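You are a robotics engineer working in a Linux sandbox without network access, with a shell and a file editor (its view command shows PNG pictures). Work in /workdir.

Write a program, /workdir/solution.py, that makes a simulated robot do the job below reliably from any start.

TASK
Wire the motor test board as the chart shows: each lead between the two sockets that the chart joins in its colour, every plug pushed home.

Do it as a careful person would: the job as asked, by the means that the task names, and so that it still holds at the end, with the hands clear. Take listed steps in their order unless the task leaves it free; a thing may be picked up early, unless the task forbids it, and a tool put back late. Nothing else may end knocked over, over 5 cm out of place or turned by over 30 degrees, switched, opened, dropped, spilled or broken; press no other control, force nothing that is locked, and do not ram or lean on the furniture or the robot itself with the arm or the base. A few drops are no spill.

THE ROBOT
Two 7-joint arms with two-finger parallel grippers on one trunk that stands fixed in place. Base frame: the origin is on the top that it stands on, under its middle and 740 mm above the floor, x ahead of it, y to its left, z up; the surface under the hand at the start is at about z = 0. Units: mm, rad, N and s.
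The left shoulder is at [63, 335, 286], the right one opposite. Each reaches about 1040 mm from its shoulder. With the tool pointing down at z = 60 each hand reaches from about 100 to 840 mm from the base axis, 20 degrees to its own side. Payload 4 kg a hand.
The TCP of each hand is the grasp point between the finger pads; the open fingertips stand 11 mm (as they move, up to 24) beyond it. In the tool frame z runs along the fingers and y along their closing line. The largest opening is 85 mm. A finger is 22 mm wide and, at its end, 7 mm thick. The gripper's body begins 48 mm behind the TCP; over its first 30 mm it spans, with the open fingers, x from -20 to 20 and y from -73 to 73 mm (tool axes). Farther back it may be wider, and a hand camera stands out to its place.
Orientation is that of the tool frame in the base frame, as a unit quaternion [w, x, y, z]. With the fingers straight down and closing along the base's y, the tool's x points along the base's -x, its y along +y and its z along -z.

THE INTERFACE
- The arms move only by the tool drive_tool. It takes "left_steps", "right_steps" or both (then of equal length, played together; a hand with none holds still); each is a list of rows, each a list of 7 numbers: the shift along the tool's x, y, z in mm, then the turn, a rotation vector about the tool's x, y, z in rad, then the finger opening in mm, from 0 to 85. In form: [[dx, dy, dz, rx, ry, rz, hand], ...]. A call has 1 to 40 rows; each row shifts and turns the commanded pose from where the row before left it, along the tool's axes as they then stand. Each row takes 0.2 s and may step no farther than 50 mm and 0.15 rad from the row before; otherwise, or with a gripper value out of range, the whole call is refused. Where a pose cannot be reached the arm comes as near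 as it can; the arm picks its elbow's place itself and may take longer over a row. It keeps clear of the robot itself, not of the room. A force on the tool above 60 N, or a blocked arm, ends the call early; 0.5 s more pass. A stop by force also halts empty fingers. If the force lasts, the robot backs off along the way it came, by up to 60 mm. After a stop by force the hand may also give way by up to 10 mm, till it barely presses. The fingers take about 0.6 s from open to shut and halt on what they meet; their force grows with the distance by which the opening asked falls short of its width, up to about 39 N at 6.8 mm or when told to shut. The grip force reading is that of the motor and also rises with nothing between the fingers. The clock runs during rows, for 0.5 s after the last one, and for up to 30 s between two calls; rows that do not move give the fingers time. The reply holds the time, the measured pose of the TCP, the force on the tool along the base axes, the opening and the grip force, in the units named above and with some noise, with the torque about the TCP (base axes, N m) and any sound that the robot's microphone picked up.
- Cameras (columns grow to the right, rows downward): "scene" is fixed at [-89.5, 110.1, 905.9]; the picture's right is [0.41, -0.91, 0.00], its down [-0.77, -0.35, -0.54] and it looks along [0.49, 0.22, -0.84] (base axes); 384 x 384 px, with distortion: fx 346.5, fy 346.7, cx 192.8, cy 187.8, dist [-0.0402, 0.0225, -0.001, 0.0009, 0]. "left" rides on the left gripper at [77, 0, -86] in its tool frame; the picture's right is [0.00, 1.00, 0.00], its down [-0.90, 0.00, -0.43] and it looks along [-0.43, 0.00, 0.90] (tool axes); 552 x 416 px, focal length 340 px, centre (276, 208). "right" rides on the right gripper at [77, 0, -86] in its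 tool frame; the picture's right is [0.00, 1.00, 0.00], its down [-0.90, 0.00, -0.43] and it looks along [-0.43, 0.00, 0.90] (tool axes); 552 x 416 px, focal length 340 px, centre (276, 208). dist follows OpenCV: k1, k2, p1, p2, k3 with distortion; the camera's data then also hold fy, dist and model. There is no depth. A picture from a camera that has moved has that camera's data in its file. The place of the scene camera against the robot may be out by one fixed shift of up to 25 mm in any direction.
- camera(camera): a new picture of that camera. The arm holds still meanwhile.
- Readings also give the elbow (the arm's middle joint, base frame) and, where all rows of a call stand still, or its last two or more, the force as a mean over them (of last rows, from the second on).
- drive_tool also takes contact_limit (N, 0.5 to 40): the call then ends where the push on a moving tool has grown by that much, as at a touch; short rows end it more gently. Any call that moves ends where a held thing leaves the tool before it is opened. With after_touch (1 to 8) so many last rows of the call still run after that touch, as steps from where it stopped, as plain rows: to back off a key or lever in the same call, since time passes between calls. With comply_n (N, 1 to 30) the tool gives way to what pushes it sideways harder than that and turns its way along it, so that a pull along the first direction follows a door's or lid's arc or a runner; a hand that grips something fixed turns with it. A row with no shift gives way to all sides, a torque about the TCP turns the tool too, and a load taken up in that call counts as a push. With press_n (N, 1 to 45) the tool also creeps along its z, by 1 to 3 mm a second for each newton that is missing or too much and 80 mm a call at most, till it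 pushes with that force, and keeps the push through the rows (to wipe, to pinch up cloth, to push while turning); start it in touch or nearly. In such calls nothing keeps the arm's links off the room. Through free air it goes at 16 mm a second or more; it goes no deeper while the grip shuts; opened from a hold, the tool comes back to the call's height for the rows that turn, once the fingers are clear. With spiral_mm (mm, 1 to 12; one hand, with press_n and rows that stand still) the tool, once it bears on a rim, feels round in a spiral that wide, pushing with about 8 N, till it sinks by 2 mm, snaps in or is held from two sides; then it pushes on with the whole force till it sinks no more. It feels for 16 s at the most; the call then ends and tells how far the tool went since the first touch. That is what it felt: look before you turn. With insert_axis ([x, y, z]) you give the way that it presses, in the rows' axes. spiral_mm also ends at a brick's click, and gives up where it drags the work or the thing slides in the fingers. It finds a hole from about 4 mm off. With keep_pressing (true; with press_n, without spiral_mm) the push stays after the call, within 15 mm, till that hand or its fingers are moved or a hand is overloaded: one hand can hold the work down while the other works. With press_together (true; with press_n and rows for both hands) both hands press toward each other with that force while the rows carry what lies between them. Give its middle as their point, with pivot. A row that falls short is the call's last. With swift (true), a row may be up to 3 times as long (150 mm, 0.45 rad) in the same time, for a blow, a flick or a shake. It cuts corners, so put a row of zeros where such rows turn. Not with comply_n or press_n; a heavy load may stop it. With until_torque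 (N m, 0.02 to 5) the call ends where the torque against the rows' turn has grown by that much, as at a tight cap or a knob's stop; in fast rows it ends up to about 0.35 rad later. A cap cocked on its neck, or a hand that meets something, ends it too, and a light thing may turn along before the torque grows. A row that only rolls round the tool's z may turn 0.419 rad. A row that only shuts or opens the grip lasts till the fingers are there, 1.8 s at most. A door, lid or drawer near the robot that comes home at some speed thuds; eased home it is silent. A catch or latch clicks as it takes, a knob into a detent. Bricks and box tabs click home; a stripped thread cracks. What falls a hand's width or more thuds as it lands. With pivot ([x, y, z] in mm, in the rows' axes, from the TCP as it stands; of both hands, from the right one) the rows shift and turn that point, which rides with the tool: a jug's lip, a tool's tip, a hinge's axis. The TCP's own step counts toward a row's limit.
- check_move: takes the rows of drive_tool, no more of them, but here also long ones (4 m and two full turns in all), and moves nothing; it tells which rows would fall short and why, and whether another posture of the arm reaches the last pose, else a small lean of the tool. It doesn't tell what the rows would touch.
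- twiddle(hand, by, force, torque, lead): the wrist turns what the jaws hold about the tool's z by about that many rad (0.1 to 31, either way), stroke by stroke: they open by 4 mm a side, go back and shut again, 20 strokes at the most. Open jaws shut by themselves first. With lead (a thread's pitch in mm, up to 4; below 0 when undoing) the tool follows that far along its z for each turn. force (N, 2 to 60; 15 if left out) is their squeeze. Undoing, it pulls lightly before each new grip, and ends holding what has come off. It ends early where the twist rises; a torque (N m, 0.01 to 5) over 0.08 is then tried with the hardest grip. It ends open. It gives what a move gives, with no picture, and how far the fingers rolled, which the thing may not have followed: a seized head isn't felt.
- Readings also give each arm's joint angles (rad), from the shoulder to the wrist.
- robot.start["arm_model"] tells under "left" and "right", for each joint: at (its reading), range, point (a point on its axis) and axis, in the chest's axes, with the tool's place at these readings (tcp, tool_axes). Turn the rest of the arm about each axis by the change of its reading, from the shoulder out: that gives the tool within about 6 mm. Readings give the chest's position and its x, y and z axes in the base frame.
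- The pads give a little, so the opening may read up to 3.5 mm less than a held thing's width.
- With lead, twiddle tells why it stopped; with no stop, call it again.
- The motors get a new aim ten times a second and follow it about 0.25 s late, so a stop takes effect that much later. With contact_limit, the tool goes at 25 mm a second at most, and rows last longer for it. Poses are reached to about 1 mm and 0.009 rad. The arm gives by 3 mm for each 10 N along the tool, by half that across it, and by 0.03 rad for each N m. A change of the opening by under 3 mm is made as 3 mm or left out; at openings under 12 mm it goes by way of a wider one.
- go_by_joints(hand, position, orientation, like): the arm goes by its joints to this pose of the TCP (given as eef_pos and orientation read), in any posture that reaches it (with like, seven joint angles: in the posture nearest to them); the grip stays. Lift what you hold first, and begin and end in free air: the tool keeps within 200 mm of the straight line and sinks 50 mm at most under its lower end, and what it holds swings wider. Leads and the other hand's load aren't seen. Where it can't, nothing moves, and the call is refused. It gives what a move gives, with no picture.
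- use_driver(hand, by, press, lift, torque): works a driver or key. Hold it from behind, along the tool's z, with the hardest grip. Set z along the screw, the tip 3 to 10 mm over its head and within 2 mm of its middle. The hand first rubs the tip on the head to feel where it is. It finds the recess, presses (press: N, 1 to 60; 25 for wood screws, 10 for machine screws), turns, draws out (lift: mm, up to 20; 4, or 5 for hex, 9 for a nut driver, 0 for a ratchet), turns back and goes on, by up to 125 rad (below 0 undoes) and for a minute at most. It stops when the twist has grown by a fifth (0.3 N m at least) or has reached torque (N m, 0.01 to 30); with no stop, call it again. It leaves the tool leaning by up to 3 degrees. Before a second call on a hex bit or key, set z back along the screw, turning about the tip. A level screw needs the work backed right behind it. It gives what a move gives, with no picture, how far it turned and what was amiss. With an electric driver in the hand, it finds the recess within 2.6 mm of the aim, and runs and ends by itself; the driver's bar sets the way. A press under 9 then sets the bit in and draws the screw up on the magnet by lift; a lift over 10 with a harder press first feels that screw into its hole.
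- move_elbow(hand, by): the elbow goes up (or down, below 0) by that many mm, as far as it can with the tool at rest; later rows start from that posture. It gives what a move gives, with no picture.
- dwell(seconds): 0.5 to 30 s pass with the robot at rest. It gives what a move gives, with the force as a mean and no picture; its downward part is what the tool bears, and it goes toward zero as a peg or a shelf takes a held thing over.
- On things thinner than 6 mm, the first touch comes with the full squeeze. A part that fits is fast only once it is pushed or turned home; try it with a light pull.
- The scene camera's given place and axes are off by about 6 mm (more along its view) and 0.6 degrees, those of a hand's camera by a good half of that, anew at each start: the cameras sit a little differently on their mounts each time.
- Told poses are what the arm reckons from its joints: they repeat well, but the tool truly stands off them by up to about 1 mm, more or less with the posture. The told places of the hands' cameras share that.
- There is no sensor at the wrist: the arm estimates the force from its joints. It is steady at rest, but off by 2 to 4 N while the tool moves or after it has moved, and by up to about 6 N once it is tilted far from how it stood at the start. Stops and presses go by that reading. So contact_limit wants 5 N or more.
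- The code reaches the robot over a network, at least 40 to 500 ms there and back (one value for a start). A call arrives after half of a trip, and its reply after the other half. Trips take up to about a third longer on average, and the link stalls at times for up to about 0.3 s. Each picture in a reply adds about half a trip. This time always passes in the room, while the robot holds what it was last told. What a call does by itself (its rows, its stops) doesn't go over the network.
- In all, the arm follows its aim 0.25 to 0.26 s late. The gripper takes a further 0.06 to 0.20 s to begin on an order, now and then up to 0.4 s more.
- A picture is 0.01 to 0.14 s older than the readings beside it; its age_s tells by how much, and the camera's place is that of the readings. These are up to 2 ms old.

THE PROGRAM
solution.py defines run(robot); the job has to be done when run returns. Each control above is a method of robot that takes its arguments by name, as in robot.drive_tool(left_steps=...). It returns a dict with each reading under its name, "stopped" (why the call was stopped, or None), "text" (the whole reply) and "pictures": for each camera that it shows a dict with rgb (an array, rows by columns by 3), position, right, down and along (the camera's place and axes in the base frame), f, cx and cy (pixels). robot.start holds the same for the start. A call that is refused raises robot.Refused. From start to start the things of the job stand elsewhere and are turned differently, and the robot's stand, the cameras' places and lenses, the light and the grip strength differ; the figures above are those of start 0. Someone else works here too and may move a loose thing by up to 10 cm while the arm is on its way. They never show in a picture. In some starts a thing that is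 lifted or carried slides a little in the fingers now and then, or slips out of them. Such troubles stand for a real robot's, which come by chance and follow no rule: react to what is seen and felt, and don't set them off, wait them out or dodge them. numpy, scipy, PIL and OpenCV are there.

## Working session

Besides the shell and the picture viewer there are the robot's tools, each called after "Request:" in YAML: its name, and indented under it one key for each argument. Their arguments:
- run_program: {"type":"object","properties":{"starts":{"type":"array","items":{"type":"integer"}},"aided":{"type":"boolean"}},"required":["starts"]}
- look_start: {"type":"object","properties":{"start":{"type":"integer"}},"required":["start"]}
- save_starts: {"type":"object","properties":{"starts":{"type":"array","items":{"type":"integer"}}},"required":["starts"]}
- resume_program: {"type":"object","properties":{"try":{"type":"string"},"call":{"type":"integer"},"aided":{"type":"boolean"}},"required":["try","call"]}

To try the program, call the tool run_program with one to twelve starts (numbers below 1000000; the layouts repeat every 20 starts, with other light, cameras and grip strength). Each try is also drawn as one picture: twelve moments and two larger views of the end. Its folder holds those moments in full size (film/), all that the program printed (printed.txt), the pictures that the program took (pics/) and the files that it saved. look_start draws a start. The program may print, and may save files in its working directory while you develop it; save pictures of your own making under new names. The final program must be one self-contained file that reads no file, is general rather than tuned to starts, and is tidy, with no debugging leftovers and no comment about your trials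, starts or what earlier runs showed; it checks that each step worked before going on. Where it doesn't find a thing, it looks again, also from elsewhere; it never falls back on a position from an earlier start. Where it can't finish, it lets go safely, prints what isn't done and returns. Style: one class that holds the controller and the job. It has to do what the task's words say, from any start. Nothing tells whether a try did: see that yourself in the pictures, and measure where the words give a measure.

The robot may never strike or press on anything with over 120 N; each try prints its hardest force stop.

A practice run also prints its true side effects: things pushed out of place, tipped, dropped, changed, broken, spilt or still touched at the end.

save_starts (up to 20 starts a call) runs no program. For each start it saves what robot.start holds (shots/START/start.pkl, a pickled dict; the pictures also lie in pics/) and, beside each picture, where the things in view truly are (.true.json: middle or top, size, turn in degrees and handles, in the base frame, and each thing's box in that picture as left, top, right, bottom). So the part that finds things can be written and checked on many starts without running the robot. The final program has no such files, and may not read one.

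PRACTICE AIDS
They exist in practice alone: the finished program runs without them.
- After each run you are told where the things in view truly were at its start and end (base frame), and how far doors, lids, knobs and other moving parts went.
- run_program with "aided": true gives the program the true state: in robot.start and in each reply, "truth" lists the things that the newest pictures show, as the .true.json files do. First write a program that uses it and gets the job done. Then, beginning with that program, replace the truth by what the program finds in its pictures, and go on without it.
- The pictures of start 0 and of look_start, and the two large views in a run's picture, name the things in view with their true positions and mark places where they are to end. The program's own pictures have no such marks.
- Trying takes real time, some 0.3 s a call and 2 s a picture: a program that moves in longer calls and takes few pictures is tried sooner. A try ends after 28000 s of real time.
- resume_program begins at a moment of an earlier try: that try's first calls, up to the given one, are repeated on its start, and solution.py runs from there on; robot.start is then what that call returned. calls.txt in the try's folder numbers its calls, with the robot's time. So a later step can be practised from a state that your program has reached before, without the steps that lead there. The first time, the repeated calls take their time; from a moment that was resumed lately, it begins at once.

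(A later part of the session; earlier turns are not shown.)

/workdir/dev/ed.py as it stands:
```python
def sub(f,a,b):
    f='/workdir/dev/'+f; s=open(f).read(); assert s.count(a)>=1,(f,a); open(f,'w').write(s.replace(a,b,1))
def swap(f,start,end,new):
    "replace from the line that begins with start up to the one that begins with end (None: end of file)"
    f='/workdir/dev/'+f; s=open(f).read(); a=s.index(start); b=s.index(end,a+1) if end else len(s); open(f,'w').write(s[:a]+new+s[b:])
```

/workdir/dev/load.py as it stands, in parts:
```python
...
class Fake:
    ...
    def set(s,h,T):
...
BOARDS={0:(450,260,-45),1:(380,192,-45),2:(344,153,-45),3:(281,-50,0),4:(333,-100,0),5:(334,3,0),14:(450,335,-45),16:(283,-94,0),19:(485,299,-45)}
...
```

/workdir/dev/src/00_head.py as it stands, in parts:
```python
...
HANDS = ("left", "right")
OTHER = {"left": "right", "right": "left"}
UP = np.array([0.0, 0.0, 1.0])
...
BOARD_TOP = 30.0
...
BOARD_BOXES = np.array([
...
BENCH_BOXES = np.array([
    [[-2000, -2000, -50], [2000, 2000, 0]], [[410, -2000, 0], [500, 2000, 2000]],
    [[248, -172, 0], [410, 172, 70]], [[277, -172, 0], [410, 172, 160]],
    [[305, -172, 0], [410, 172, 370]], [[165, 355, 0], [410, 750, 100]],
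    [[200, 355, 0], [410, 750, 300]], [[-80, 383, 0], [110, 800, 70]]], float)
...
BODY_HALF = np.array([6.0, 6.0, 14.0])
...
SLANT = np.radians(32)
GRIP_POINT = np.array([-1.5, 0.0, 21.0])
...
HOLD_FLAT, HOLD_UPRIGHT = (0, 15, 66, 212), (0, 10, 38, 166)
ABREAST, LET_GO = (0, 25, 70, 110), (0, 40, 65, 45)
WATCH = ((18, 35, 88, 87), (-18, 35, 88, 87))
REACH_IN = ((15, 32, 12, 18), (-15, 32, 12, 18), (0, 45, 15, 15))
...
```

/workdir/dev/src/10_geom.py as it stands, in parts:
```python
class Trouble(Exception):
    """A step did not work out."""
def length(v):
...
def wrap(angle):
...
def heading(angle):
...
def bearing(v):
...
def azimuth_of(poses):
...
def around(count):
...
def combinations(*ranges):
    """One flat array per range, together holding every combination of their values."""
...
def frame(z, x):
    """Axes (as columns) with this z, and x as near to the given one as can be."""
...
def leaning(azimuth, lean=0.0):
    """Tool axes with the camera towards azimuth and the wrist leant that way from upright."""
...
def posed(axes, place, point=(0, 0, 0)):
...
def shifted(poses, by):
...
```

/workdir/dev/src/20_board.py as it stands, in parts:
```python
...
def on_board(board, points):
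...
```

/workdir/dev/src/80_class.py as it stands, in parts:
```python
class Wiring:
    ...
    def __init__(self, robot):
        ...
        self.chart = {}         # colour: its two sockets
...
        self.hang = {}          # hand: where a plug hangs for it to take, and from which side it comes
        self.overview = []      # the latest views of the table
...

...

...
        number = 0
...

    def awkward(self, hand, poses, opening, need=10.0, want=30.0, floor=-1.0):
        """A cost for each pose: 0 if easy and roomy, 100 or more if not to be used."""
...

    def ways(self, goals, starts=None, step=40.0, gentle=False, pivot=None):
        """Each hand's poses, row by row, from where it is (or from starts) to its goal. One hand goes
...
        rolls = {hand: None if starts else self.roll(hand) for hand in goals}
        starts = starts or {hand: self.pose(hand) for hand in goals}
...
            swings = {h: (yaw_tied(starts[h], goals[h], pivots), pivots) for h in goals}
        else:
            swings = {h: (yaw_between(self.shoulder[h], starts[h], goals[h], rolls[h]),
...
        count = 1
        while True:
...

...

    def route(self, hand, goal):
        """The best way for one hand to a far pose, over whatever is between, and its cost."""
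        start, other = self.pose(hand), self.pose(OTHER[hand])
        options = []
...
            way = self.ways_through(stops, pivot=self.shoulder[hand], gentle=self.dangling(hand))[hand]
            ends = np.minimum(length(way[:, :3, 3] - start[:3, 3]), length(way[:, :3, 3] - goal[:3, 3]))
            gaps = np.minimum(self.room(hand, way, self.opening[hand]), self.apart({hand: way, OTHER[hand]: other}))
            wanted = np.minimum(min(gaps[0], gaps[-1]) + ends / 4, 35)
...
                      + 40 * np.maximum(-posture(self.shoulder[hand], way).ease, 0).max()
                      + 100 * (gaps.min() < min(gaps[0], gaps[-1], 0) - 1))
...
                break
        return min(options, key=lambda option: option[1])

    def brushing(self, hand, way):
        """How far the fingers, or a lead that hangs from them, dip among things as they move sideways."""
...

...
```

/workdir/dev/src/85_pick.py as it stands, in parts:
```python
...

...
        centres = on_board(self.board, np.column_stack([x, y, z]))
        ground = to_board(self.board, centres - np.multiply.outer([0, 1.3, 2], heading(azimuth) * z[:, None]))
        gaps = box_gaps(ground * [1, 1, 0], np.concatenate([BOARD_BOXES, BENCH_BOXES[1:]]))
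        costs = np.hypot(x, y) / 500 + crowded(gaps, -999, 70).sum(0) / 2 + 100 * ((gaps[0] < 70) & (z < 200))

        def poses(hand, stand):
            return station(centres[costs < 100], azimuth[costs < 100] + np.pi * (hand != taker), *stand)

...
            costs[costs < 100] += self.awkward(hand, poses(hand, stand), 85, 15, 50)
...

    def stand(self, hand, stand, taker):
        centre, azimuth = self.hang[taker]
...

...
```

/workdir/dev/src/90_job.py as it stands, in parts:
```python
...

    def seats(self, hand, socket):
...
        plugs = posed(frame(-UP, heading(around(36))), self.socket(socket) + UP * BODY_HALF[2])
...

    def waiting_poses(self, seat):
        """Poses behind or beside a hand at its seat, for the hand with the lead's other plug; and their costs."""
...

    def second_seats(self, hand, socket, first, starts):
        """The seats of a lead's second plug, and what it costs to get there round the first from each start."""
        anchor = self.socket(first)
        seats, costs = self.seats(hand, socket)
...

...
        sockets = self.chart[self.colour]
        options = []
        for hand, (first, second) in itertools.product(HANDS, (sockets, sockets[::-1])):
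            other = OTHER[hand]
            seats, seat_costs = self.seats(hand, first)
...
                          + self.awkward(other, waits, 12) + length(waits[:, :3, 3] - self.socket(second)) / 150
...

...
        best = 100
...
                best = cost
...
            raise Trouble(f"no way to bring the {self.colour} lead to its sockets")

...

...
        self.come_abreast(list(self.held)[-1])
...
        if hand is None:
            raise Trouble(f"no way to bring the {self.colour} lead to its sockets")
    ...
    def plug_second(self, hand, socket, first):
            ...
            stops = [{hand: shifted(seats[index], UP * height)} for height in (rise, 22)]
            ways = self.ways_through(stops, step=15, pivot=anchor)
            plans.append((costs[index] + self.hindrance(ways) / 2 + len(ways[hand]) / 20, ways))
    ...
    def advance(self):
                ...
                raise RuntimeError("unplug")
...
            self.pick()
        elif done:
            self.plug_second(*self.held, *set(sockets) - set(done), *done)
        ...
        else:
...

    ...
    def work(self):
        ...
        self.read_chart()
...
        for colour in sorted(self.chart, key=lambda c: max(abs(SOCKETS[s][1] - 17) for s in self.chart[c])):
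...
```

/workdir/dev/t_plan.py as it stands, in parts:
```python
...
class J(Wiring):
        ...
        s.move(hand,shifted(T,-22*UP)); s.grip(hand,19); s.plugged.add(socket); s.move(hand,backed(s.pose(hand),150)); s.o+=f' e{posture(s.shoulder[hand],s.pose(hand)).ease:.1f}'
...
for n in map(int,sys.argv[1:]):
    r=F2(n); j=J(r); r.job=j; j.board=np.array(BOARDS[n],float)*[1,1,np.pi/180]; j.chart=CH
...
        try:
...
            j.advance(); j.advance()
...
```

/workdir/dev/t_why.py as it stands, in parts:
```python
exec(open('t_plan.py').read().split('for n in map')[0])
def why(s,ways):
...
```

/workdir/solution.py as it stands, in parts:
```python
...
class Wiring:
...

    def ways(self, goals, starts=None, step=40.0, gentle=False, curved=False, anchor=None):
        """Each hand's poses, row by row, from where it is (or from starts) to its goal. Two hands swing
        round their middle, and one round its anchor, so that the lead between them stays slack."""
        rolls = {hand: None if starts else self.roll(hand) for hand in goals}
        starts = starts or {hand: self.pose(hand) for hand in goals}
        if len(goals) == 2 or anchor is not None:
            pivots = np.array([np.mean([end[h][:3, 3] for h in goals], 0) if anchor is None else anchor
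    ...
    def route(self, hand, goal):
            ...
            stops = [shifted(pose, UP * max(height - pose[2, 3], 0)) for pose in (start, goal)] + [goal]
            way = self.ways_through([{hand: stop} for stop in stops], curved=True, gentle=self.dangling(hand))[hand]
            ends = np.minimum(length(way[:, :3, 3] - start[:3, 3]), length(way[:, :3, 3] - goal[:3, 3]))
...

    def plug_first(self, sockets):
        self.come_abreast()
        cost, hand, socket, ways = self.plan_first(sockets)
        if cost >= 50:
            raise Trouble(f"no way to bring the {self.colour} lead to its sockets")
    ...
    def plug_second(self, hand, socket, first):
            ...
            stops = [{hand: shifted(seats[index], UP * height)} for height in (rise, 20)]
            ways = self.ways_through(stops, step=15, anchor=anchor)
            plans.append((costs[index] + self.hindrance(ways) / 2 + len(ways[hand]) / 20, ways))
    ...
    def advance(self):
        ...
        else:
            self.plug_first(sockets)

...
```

```bash
cd /workdir/dev; python - <<'E'
from ed import *
sub('src/80_class.py','''    def awkward(''','''    def winding(self, poses):
        """The direction from the right hand to the left one (0 if that is to the left), and a number that pairs
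        of poses share if the hands can carry a lead from one to the other with no wrist meeting its stop."""
        direction = wrap(bearing(poses["left"][..., :3, 3] - poses["right"][..., :3, 3]) - np.pi / 2)
        number = 0
        for hand, outwards in zip(HANDS, (direction + np.pi / 2, direction - np.pi / 2)):
            arm = posture(self.shoulder[hand], poses[hand])
            azimuth = outwards + wrap(azimuth_of(poses[hand]) - outwards)
            number = 10 * number + np.round((azimuth - arm.swing + arm.roll) / (2 * np.pi))
        return direction, number

    def awkward(''')
sub('src/80_class.py',"        self.hang = {}  ","        self.places = {}        # hand: the places where it could take a hanging plug\n        self.hang = {}  ")
swap('src/80_class.py','    def route(','    def brushing(','''    def route(self, hand, goal):
        """The best way for one hand to a far pose, over whatever is between, and its cost."""
        start, other = self.pose(hand), self.pose(OTHER[hand])
        options = []
        for height, turning in itertools.product((0, 150, 230, 320, 400, 470), ("on the way", "first", "last")):
            first, last = (shifted(pose, UP * max(height - pose[2, 3], 0)) for pose in (start, goal))
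            swing = bearing(last[:3, 3] - self.shoulder[hand]) - bearing(first[:3, 3] - self.shoulder[hand])
            middle = {"on the way": first, "first": posed(leaning(azimuth_of(last) - swing), first[:3, 3]),
                      "last": posed(leaning(azimuth_of(first) + swing), last[:3, 3])}[turning]
            stops = [{hand: stop} for stop in (first, middle, last, goal)]
            way = self.ways_through(stops, curved=True, gentle=self.dangling(hand))[hand]
            ends = np.minimum(length(way[:, :3, 3] - start[:3, 3]), length(way[:, :3, 3] - goal[:3, 3]))
            gaps = np.minimum(self.room(hand, way, self.opening[hand]), self.apart({hand: way, OTHER[hand]: other}))
            wanted = np.minimum(min(gaps[0], gaps[-1]) + ends / 4, 35)
            faults = (np.maximum(wanted - gaps, 0).max() + self.brushing(hand, way) / 2
                      + 40 * np.maximum(-posture(self.shoulder[hand], way).ease, 0).max()
                      + 100 * (gaps.min() < min(gaps[0], gaps[-1], 0) - 1))
            options.append((way, faults + len(way) / 10))
            if faults == 0:
                break
        return min(options, key=lambda option: option[1])

''')
swap('src/85_pick.py','    def hanging_place(','    def stand(','''    def hanging_places(self, taker):
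        """For each side from which this hand may come, the roomiest place for it to watch and take a hanging plug."""
        x, y, z, azimuth = combinations(np.arange(-200, 201, 40), np.arange(-360, 361, 40), [130, 170, 210], around(24))
        centres = on_board(self.board, np.column_stack([x, y, z]))
        ground = to_board(self.board, centres - np.multiply.outer([0, 1.3, 2], heading(azimuth) * z[:, None]))
        gaps = box_gaps(ground * [1, 1, 0], np.concatenate([BOARD_BOXES, BENCH_BOXES[1:]]))
        costs = np.hypot(x, y) / 500 + crowded(gaps, -999, 70).sum(0) / 2 + 100 * ((gaps[0] < 70) & (z < 200))

        def poses(hand, stand):
            return station(centres[costs < 100], azimuth[costs < 100] + np.pi * (hand != taker), *stand)

        holder, takes, holds = OTHER[taker], (*REACH_IN, *WATCH, LET_GO, ABREAST), (HOLD_FLAT, HOLD_UPRIGHT, ABREAST)
        for hand, stand in [*itertools.product([taker], takes), *itertools.product([holder], holds)]:
            costs[costs < 100] += self.awkward(hand, poses(hand, stand), 85, 15, 50)
        for pair in [*itertools.product(takes[:-1], [HOLD_UPRIGHT]), (ABREAST, ABREAST)]:
            costs[costs < 100] += crowded(self.apart({taker: poses(taker, pair[0]), holder: poses(holder, pair[1])}), 5, 30)
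        best = costs.reshape(-1, 24).argmin(0) * 24 + np.arange(24)
        abreast = {hand: station(centres[best], azimuth[best] + np.pi * (hand != taker), *ABREAST) for hand in HANDS}
        return SimpleNamespace(centres=centres[best], azimuths=azimuth[best], costs=costs[best], abreast=abreast)

''')
swap('src/90_job.py','    def seats(','    def waiting_poses','''    def seats(self, hand, socket):
        """Tool poses all round that have the hand's plug home in a socket, and what each costs."""
        plugs = posed(frame(-UP, heading(around(36))), self.socket(socket) + UP * BODY_HALF[2])
        poses = plugs @ np.linalg.inv(self.held.get(hand, holding(SLANT, GRIP_POINT)))
        return poses, sum(self.awkward(hand, backed(poses, by), 19, 1, 14, BOARD_TOP) for by in (0, 60))

''')
swap('src/90_job.py','    def second_seats(','    def plug_first(','''    def second_seats(self, hand, socket, first, starts):
        """The seats of a lead's second plug, and what it costs to get there round the first from each start."""
        anchor = self.socket(first)
        seats, costs = self.seats(hand, socket)
        yaws = yaw_between(self.shoulder[hand], starts, seats)
        before, after = bearing(starts[..., :3, 3] - anchor), bearing(seats[:, :3, 3] - anchor)
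        facing = wrap(azimuth_of(starts) - before) + yaws - wrap(after - before)
        return seats, costs + facing ** 2 / 4 + np.abs(yaws) / 3 + 100 * (np.abs(facing) > 3.7)

    def first_seats(self):
        """The ways to begin plugging in, best first: cost, hand, socket, and its seat with the other's waiting pose."""
        sockets = self.chart[self.colour]
        options = []
        for hand, (first, second) in itertools.product(HANDS, (sockets, sockets[::-1])):
            other = OTHER[hand]
            seats, seat_costs = self.seats(hand, first)
            for seat, seat_cost in zip(seats[seat_costs < 100], seat_costs[seat_costs < 100]):
                waits, costs = self.waiting_poses(seat)
                costs += (seat_cost + self.second_seats(other, second, first, waits[:, None])[1].min(1)
                          + self.awkward(other, waits, 12) + length(waits[:, :3, 3] - self.socket(second)) / 150
                          + crowded(self.apart({hand: seat, other: waits}), 10, 40))
                options += [(costs[i], hand, first, {hand: seat, other: waits[i]}) for i in np.argsort(costs)[:4]]
        return sorted((option for option in options if option[0] < 100), key=lambda option: option[0])

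    def choose_places(self):
        """Choose where the lead is passed between the hands, to suit the way it will be plugged in."""
        windings = {hand: self.winding(places.abreast) for hand, places in self.places.items()}
        best = 100
        for cost, _, _, poses in self.first_seats():
            direction, number = self.winding(poses)
            costs = {hand: self.places[hand].costs / 2 + np.abs(directions - direction) / 3 + 100 * (numbers != number)
                     for hand, (directions, numbers) in windings.items()}
            cost += sum(map(min, costs.values()))
            if cost < best:
                best = cost
                self.hang = {hand: (places.centres[costs[hand].argmin()], places.azimuths[costs[hand].argmin()])
                             for hand, places in self.places.items()}
        if best == 100:
            raise Trouble(f"no way to bring the {self.colour} lead to its sockets")

    def plan_first(self):
        """The best start from where the hands are: cost, hand, socket, and both hands' ways to just above there."""
        _, number = self.winding({hand: self.pose(hand) for hand in HANDS})
        best = 50, None, None, None
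        for cost, hand, socket, poses in self.first_seats():
            if cost < best[0] - 0.5 and self.winding(poses)[1] == number:
                top, goals = ({**poses, hand: shifted(poses[hand], UP * height)} for height in (50, 22))
                ways = self.ways_through([self.high(top), goals], step=25)
                cost += self.hindrance(ways) / 2 + len(ways[hand]) / 40
                best = (cost, hand, socket, ways) if cost < best[0] else best
        return best

''')
sub('src/90_job.py','def plug_first(self, sockets):','def plug_first(self):')
sub('src/90_job.py','''        cost, hand, socket, ways = self.plan_first(sockets)
        if cost >= 50:''','''        _, hand, socket, ways = self.plan_first()
        if hand is None:''')
sub('src/90_job.py','self.plug_first(sockets)','self.plug_first()')
sub('src/90_job.py','            self.pick()\n','            self.choose_places()\n            self.pick()\n')
sub('src/90_job.py','self.hang = {hand: self.hanging_place(hand) for hand in HANDS}','self.places = {hand: self.hanging_places(hand) for hand in HANDS}')
swap('src/80_class.py','        if len(goals) == 2 or anchor','        count = 1','''        if len(goals) == 2:
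            pivots = [np.mean([end[h][:3, 3] for h in HANDS], 0) for end in (starts, goals)]
            swings = {h: (yaw_tied(starts[h], goals[h], pivots), pivots) for h in goals}
        else:
            swings = {h: (yaw_between(self.shoulder[h], starts[h], goals[h], rolls[h]),
                          None if pivot is None else [pivot] * 2) for h in goals}
''')
sub('src/80_class.py','gentle=False, curved=False, anchor=None):','gentle=False, pivot=None):')
sub('src/80_class.py','''Two hands swing
        round their middle, and one round its anchor, so that the lead between them stays slack."""''','''One hand goes
        straight or round a pivot; two swing round their middle, so that a lead between them stays slack."""''')
sub('src/80_class.py','curved=True','pivot=self.shoulder[hand]')
sub('src/90_job.py','anchor=anchor','pivot=anchor')
swap('t_plan.py','    def plan_first(',None,'''    def plan_first(s):
        t=time.time(); r=super().plan_first(); s.o+=f" c{r[0]:.1f}"; s.dt=time.time()-t; return r
for n in map(int,sys.argv[1:]):
    r=F2(n); j=J(r); r.job=j; j.board=np.array(BOARDS[n],float)*[1,1,np.pi/180]; j.chart=CH
    t=time.time(); j.places={h:j.hanging_places(h) for h in HANDS}; print(f'{n}: {time.time()-t:.0f}s',end=' ')
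    for c in 'red yellow purple white green blue brown'.split():
        j.colour=c; j.o=c; j.held={}; tk=HANDS[(len(j.plugged)//2+n)%2]
        try:
            j.choose_places(); j.o+=' H'+'/'.join(f'{np.degrees(a):.0f}' for _,a in j.hang.values())
            for h in (OTHER[tk],tk): r.set(h,j.stand(h,ABREAST,OTHER[tk])); j.held[h]=holding(SLANT,GRIP_POINT); j.opening[h]=0
            j.now=r.now; x=j.hindrance(j.ways({h:j.stand(h,ABREAST,tk) for h in HANDS}))
            if x>50: j.o+=' LINK'
            j.advance(); j.advance()
        except Trouble as e: j.o+=' TROUBLE '+str(e)[:30]; j.plugged|=set(CH[c])
        print(j.o,end=' | ')
    print(f'{j.dt:.0f}s')
''')
E
cat > plan.sh <<'E'
python t_plan.py 3 19 2 4 > /tmp/a.txt & python t_plan.py 0 1 5 14 > /tmp/b.txt; wait; cat /tmp/a.txt /tmp/b.txt | sed 's/ e0.[0-9]//g'
E
time sh plan.sh
```

```text
3: 8s red H60/300 c4.6 r:3 az-60 l:HIGH az-130 | yellow H15/210 LINK c5.4 r:MED az-170 l:2 az-100 | purple H90/300 c4.5 l:B az70 r:RUN az-70 | white H90/300 c2.2 r:1 az-40 l:LOW az70 | green H90/300 c2.8 l:A az70 r:START az-50 | blue H75/300 c2.8 l:N az40 r:COM az20 e-0.1 | brown H90/300 c3.8 r:IN az-30 l:L az10 | 9s
19: 8s red H90/285 c4.6 r:3 az-65 l:HIGH az165 | yellow H75/285 c3.8 r:2 az-55 l:MED az125 | purple H75/285 c3.9 r:B az-35 l:RUN az-85 | white H75/285 c2.1 r:1 az-45 l:LOW az105 | green H75/285 c2.0 l:A az105 r:START az-35 | blue H75/285 c5.3 r:N az-65 l:COM az105 | brown H75/285 c2.7 l:L az125 r:IN az-55 | 10s
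2: 8s red H45/210 c2.5 r:HIGH az-155 l:3 az115 | yellow H75/285 c4.7 r:2 az-35 l:MED az125 | purple H60/285 c4.1 r:B az-15 l:RUN az-115 | white H60/285 c2.5 r:1 az-25 l:LOW az65 | green H75/285 c2.4 l:A az85 r:START az-35 | blue H75/285 c2.0 l:N az135 r:COM az-15 | brown H75/285 c2.4 r:IN az-25 l:L az125 | 9s
4: 10s red H150/330 c3.9 r:3 az-60 TROUBLE no way to bring the red plug t | yellow H30/195 c5.3 l:2 az20 r:MED az120 | purple H90/300 c3.4 l:B az70 r:RUN az-80 | white H90/300 c2.0 r:1 az-50 l:LOW az70 | green H90/300 c2.2 l:A az70 r:START az-50 | blue H75/300 c2.5 r:N az-70 l:COM az50 | brown H90/300 c3.6 l:L az20 r:IN az-40 | 11s
0: 8s red H30/210 c2.6 r:HIGH az-145 l:3 az125 | yellow H75/270 c3.7 r:2 az-45 l:MED az125 | purple H75/270 c4.0 r:B az-25 l:RUN az-95 | white H75/270 c2.2 r:1 az-35 l:LOW az85 | green H75/270 c2.0 l:A az105 r:START az-35 | blue H75/270 c3.5 r:N az-65 l:COM az95 | brown H75/270 c2.4 l:L az135 r:IN az-45 | 10s
1: 8s red H30/240 c2.8 r:HIGH az-165 l:3 az105 | yellow H75/270 c4.4 r:2 az-35 l:MED az125 | purple H75/270 c4.0 r:B az-25 l:RUN az-95 | white H75/270 c2.5 r:1 az-25 l:LOW az65 | green H75/270 c2.3 l:A az85 r:START az-35 | blue H75/270 c2.4 l:N az135 r:COM az-15 | brown H75/270 c2.2 r:IN az-25 l:L az125 | 9s
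5: 9s red H150/330 LINK c2.8 l:HIGH az-180 TROUBLE no free way for the left hand | yellow H150/330 LINK c3.5 l:MED az-180 r:2 az-70 | purple H90/285 c3.4 l:B az70 r:RUN az-80 | white H75/285 c1.6 r:1 az-70 l:LOW az80 | green H90/300 c2.4 l:A az80 r:START az-40 | blue H75/285 c2.7 r:N az-70 l:COM az50 | brown H75/285 c3.1 l:L az20 r:IN az-60 | 11s
14: 9s red H75/285 c5.2 r:3 az-55 l:HIGH az165 | yellow H75/285 c3.9 r:2 az-55 l:MED az125 | purple H75/285 c4.2 r:B az-35 l:RUN az-75 | white H75/285 c2.1 r:1 az-45 l:LOW az95 | green H75/285 c2.0 l:A az105 r:START az-35 | blue H75/285 c5.4 l:COM az155 TROUBLE no way to bring the blue plug  | brown H75/285 c3.0 l:L az125 r:IN az-55 | 9s
real	5m2.125s
user	9m29.816s
sys	0m21.922s
```

```bash
cd /workdir; ls dev dev/src; wc -l dev/src/*.py
```

```text
dev:
ba0.py
build.sh
cal.py
e1.py
e2.py
e3.py
e4.py
e5.py
ed.py
geo.py
hook.py
kin.py
lib0.py
load.py
mo.py
ortho.py
plan.sh
show.py
src
t2.py
t_board.py
t_chart.py
t_dry.py
t_hang.py
t_lie.py
t_plan.py
t_recal.py
t_why.py

dev/src:
00_head.py
10_geom.py
15_colour.py
20_board.py
25_plug.py
30_arm.py
80_class.py
85_pick.py
90_job.py
99_run.py
   78 dev/src/00_head.py
  129 dev/src/10_geom.py
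   26 dev/src/15_colour.py
  153 dev/src/20_board.py
  166 dev/src/25_plug.py
  120 dev/src/30_arm.py
  291 dev/src/80_class.py
  158 dev/src/85_pick.py
  192 dev/src/90_job.py
    4 dev/src/99_run.py
 1317 total
```

```bash
cd /workdir/dev; cat src/00_head.py src/10_geom.py src/15_colour.py
```

```text
"""Wire the motor test board as its chart shows.

A plug that lies flat cannot be pushed into an upright socket with the grip that
picked it up, so each lead is passed between the hands: one lifts it by a plug,
the other takes the plug that hangs down, then the first lets go and takes its
own plug again as it hangs. Both plugs, now held pin down, are set in and pushed home.
"""
import itertools
from types import SimpleNamespace

import cv2
import numpy as np
from scipy import ndimage
from scipy.optimize import least_squares
from scipy.spatial.transform import Rotation

HANDS = ("left", "right")
OTHER = {"left": "right", "right": "left"}
UP = np.array([0.0, 0.0, 1.0])

# The board, in its own frame: x away from the user, y to the left (mm).
BOARD_TOP = 30.0
BOARD_HALF = np.array([120.0, 130.0])
SOCKET_RADIUS = 8.0
SOCKETS = {
    "COM": (40, 100), "LOW": (40, 60), "MED": (40, 20), "HIGH": (40, -20),
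    "RUN": (40, -60), "START": (40, -100), "N": (-30, 105), "3": (-30, 52),
    "2": (-30, 17), "1": (-30, -18), "A": (-30, -70), "B": (-30, -105),
    "L": (-85, 105), "IN": (-85, 52),
}
SOCKET_XY = np.array(list(SOCKETS.values()), float)
# What stands on it, as boxes (low corner, high corner): itself, motor, shaft, switch, capacitor.
BOARD_BOXES = np.array([
    [[-120, -130, 0], [120, 130, BOARD_TOP]], [[63, -27, 0], [124, 25, 90]],
    [[80, -62, 0], [107, -27, 73]], [[-100, -23, 0], [-69, 23, 47]],
    [[-101, -106, 0], [-69, -67, 50]]], float)

# What stands round it: table, wall, chart (in three steps), standing card (two), spare parts.
BENCH_BOXES = np.array([
    [[-2000, -2000, -50], [2000, 2000, 0]], [[410, -2000, 0], [500, 2000, 2000]],
    [[248, -172, 0], [410, 172, 70]], [[277, -172, 0], [410, 172, 160]],
    [[305, -172, 0], [410, 172, 370]], [[165, 355, 0], [410, 750, 100]],
    [[200, 355, 0], [410, 750, 300]], [[-80, 383, 0], [110, 800, 70]]], float)

# Lead colours: hue and its leeway (degrees), least saturation. The board's face is cream.
HUES = {"red": (4, 10, 0.13), "brown": (23, 8, 0.06), "yellow": (51, 8, 0.16), "green": (124, 30, 0.06),
        "blue": (-137, 20, 0.09), "purple": (-91, 20, 0.07)}
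COLOURS = (*HUES, "white")
CREAM = np.array([1.012, 1.0, 0.932])

# A plug, about the middle of its square body, with z along its pin (mm).
BODY_HALF = np.array([6.0, 6.0, 14.0])
BEVEL, PIN_RADIUS, PIN_TIP = 1.0, 2.0, 28.0
HOME = BOARD_TOP + BODY_HALF[2]

# A plug is held pin down at a slant to the fingers, so that its cable clears the palm.
SLANT = np.radians(32)
GRIP_POINT = np.array([-1.5, 0.0, 21.0])
FINGERTIP = np.array([11.0, 0.0, 24.5])
# Stations of a hand about the place where a plug hangs: turn and lean (degrees), outwards and up (mm).
HOLD_FLAT, HOLD_UPRIGHT = (0, 15, 66, 212), (0, 10, 38, 166)
ABREAST, LET_GO = (0, 25, 70, 110), (0, 40, 65, 45)
WATCH = ((18, 35, 88, 87), (-18, 35, 88, 87))
REACH_IN = ((15, 32, 12, 18), (-15, 32, 12, 18), (0, 45, 15, 15))

# The arm's links, and the hand camera's place and axes in the tool frame.
UPPER_ARM, FOREARM, WRIST = 421.0, 314.5, 310.0
JOINT_SIGNS = {"left": np.ones(7), "right": np.array([-1, 1, -1, 1, -1, 1, -1])}
CAMERA_AT = np.array([77.0, 0.0, -86.0])
CAMERA_AXES = np.array([[0, -0.903, -0.43], [1, 0, 0], [0, -0.43, 0.903]])
# Corners on the outside of a finger: half its width, how far behind the pad's face, and z.
FINGER_CORNERS = np.array([[11, 7, 24], [11, 7, 8], [8, 14, 17], [8, 14, 4], [8, 15, -9], [8, 22, -19], [19, 10, -22],
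                           [13, 40, -21], [13, 47, -28], [19, 18, -40], [13, 53, -45], [13, 56, -62]], float)
# The hand's bulk as balls (x, y, z, radius) in the tool frame.
HAND_BALLS = np.array([
    [0, 0, -12, 20], [0, 25, -28, 19], [0, -25, -28, 19], [0, 46, -62, 23], [0, -46, -62, 23],
    [0, 0, -75, 32], [-42, 0, -99, 23], [80, 0, -97, 25], [58, 30, -151, 28], [58, -30, -151, 28],
    [0, 0, -120, 41], [0, 0, -165, 43], [0, 0, -215, 45], [0, 0, -265, 47]], float)


class Trouble(Exception):
    """A step did not work out."""


def length(v):
    return np.linalg.norm(v, axis=-1)


def unit(v):
    v = np.asarray(v, float)
    return v / np.maximum(length(v), 1e-9)[..., None]


def dot(a, b):
    return np.sum(a * b, -1)


def wrap(angle):
    return (angle + np.pi) % (2 * np.pi) - np.pi


def heading(angle):
    return np.stack([np.cos(angle), np.sin(angle), np.zeros_like(angle, float)], -1)


def bearing(v):
    return np.arctan2(v[..., 1], v[..., 0])


def azimuth_of(poses):
    return bearing(poses[..., :3, 0])


def around(count):
    return np.arange(count) * 2 * np.pi / count


def combinations(*ranges):
    """One flat array per range, together holding every combination of their values."""
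    return [values.ravel() for values in np.meshgrid(*ranges, indexing="ij")]


def turned(vectors):
    """The rotation matrices of rotation vectors."""
    return Rotation.from_rotvec(vectors).as_matrix()


def turn_of(matrices):
    return Rotation.from_matrix(matrices).as_rotvec()


def yawed(angle):
    return turned(np.multiply.outer(angle, UP))


def frame(z, x):
    """Axes (as columns) with this z, and x as near to the given one as can be."""
    z, x = np.broadcast_arrays(unit(z), x)
    x = unit(x - z * dot(z, x)[..., None])
    return np.stack([x, np.cross(z, x), z], -1)


def leaning(azimuth, lean=0.0):
    """Tool axes with the camera towards azimuth and the wrist leant that way from upright."""
    side, lean = heading(azimuth), np.asarray(lean)[..., None]
    return frame(-UP * np.cos(lean) - side * np.sin(lean), side)


def posed(axes, place, point=(0, 0, 0)):
    """Poses (4 x 4) with these axes that have their own given point at this place."""
    origin = place - axes @ np.asarray(point, float)
    poses = np.zeros(origin.shape[:-1] + (4, 4))
    poses[..., :3, :3], poses[..., :3, 3], poses[..., 3, 3] = axes, origin, 1
    return poses


def shifted(poses, by):
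    return posed(poses[..., :3, :3], poses[..., :3, 3] + by)


def placed(poses, points):
    """Points (n x 3) of each pose's own frame in the base frame."""
    return points @ np.swapaxes(poses[..., :3, :3], -1, -2) + poses[..., None, :3, 3]


def project(view, points):
    local = (np.asarray(points, float) - view.position) @ view.axes
    return view.centre + view.f * local[..., :2] / np.maximum(local[..., 2:], 1e-6)


def ray(view, pixels):
    flat = (np.asarray(pixels, float) - view.centre) / view.f
    return np.concatenate([flat, np.ones_like(flat[..., :1])], -1) @ view.axes.T


def on_level(view, pixels, z):
    way = ray(view, pixels)
    return view.position + way * (z - view.position[2]) / way[..., 2:]


def sample(image, pixels, outside=0.0):
    """The image's values at pixels of any shape."""
    flat = np.clip(pixels, -9, 9999).reshape(-1, 2).astype(np.float32)
    padded = np.resize(flat, (-(-len(flat) // 512), 512, 2))
    values = cv2.remap(image, padded[..., 0], padded[..., 1], cv2.INTER_LINEAR,
                       borderValue=(outside,) * 4)
    values = values.reshape(-1, *image.shape[2:])[:len(flat)]
    return values.reshape(pixels.shape[:-1] + image.shape[2:])


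def in_picture(view, pixels, border=1):
    size = np.array(view.rgb.shape[1::-1])
    return np.all((pixels >= border) & (pixels <= size - 1 - border), -1)


def corrected(view, error):
    """The view as taken by a camera that sits off its told place (mm) and axes (mrad)."""
    return SimpleNamespace(**{**vars(view), "position": view.told_position + view.told_axes @ error[:3],
                              "axes": view.told_axes @ turned(error[3:] / 1000)})


def view_of(picture, hand):
    axes = np.column_stack([picture[k] for k in ("right", "down", "along")]).astype(float)
    position = np.array(picture["position"], float)
    return SimpleNamespace(hand=hand, rgb=np.asarray(picture["rgb"], np.float32), f=picture["f"],
                           centre=np.array([picture["cx"], picture["cy"]]) - 0.5,
                           position=position, axes=axes, told_position=position, told_axes=axes, maps={})


def ramp(x):
    return np.clip(0.5 + x, 0, 1)


def likeness(rgb, colour):
    """How much (0 to 1) white-balanced colours look like a lead's."""
    red, green, blue = np.moveaxis(rgb, -1, 0)
    total = red + green + blue
    tint = (red - (green + blue) / 2 + 0.866j * (green - blue)) / (total + 25)
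    if colour == "white":
        return ramp((0.03 - np.abs(tint)) / 0.06) * ramp((total - 210) / 120)
    hue, leeway, least = HUES[colour]
    if colour == "yellow":
        deep = np.clip((np.abs(tint) - 0.28) / 0.12, 0, 1)
        hue, leeway = hue - 5 * deep, leeway + 5 * deep
    off = np.degrees(np.abs(wrap(np.angle(tint) - np.radians(hue))))
    return ramp((leeway - off) / (0.8 * leeway)) * ramp((np.abs(tint) - least) / (0.7 * least))


def coloured(view, colour):
    """The view's map of where this colour is."""
    if colour not in view.maps:
        view.maps[colour] = likeness(cv2.GaussianBlur(view.rgb, (0, 0), 0.7) / view.white, colour).astype(np.float32)
    return view.maps[colour]
```

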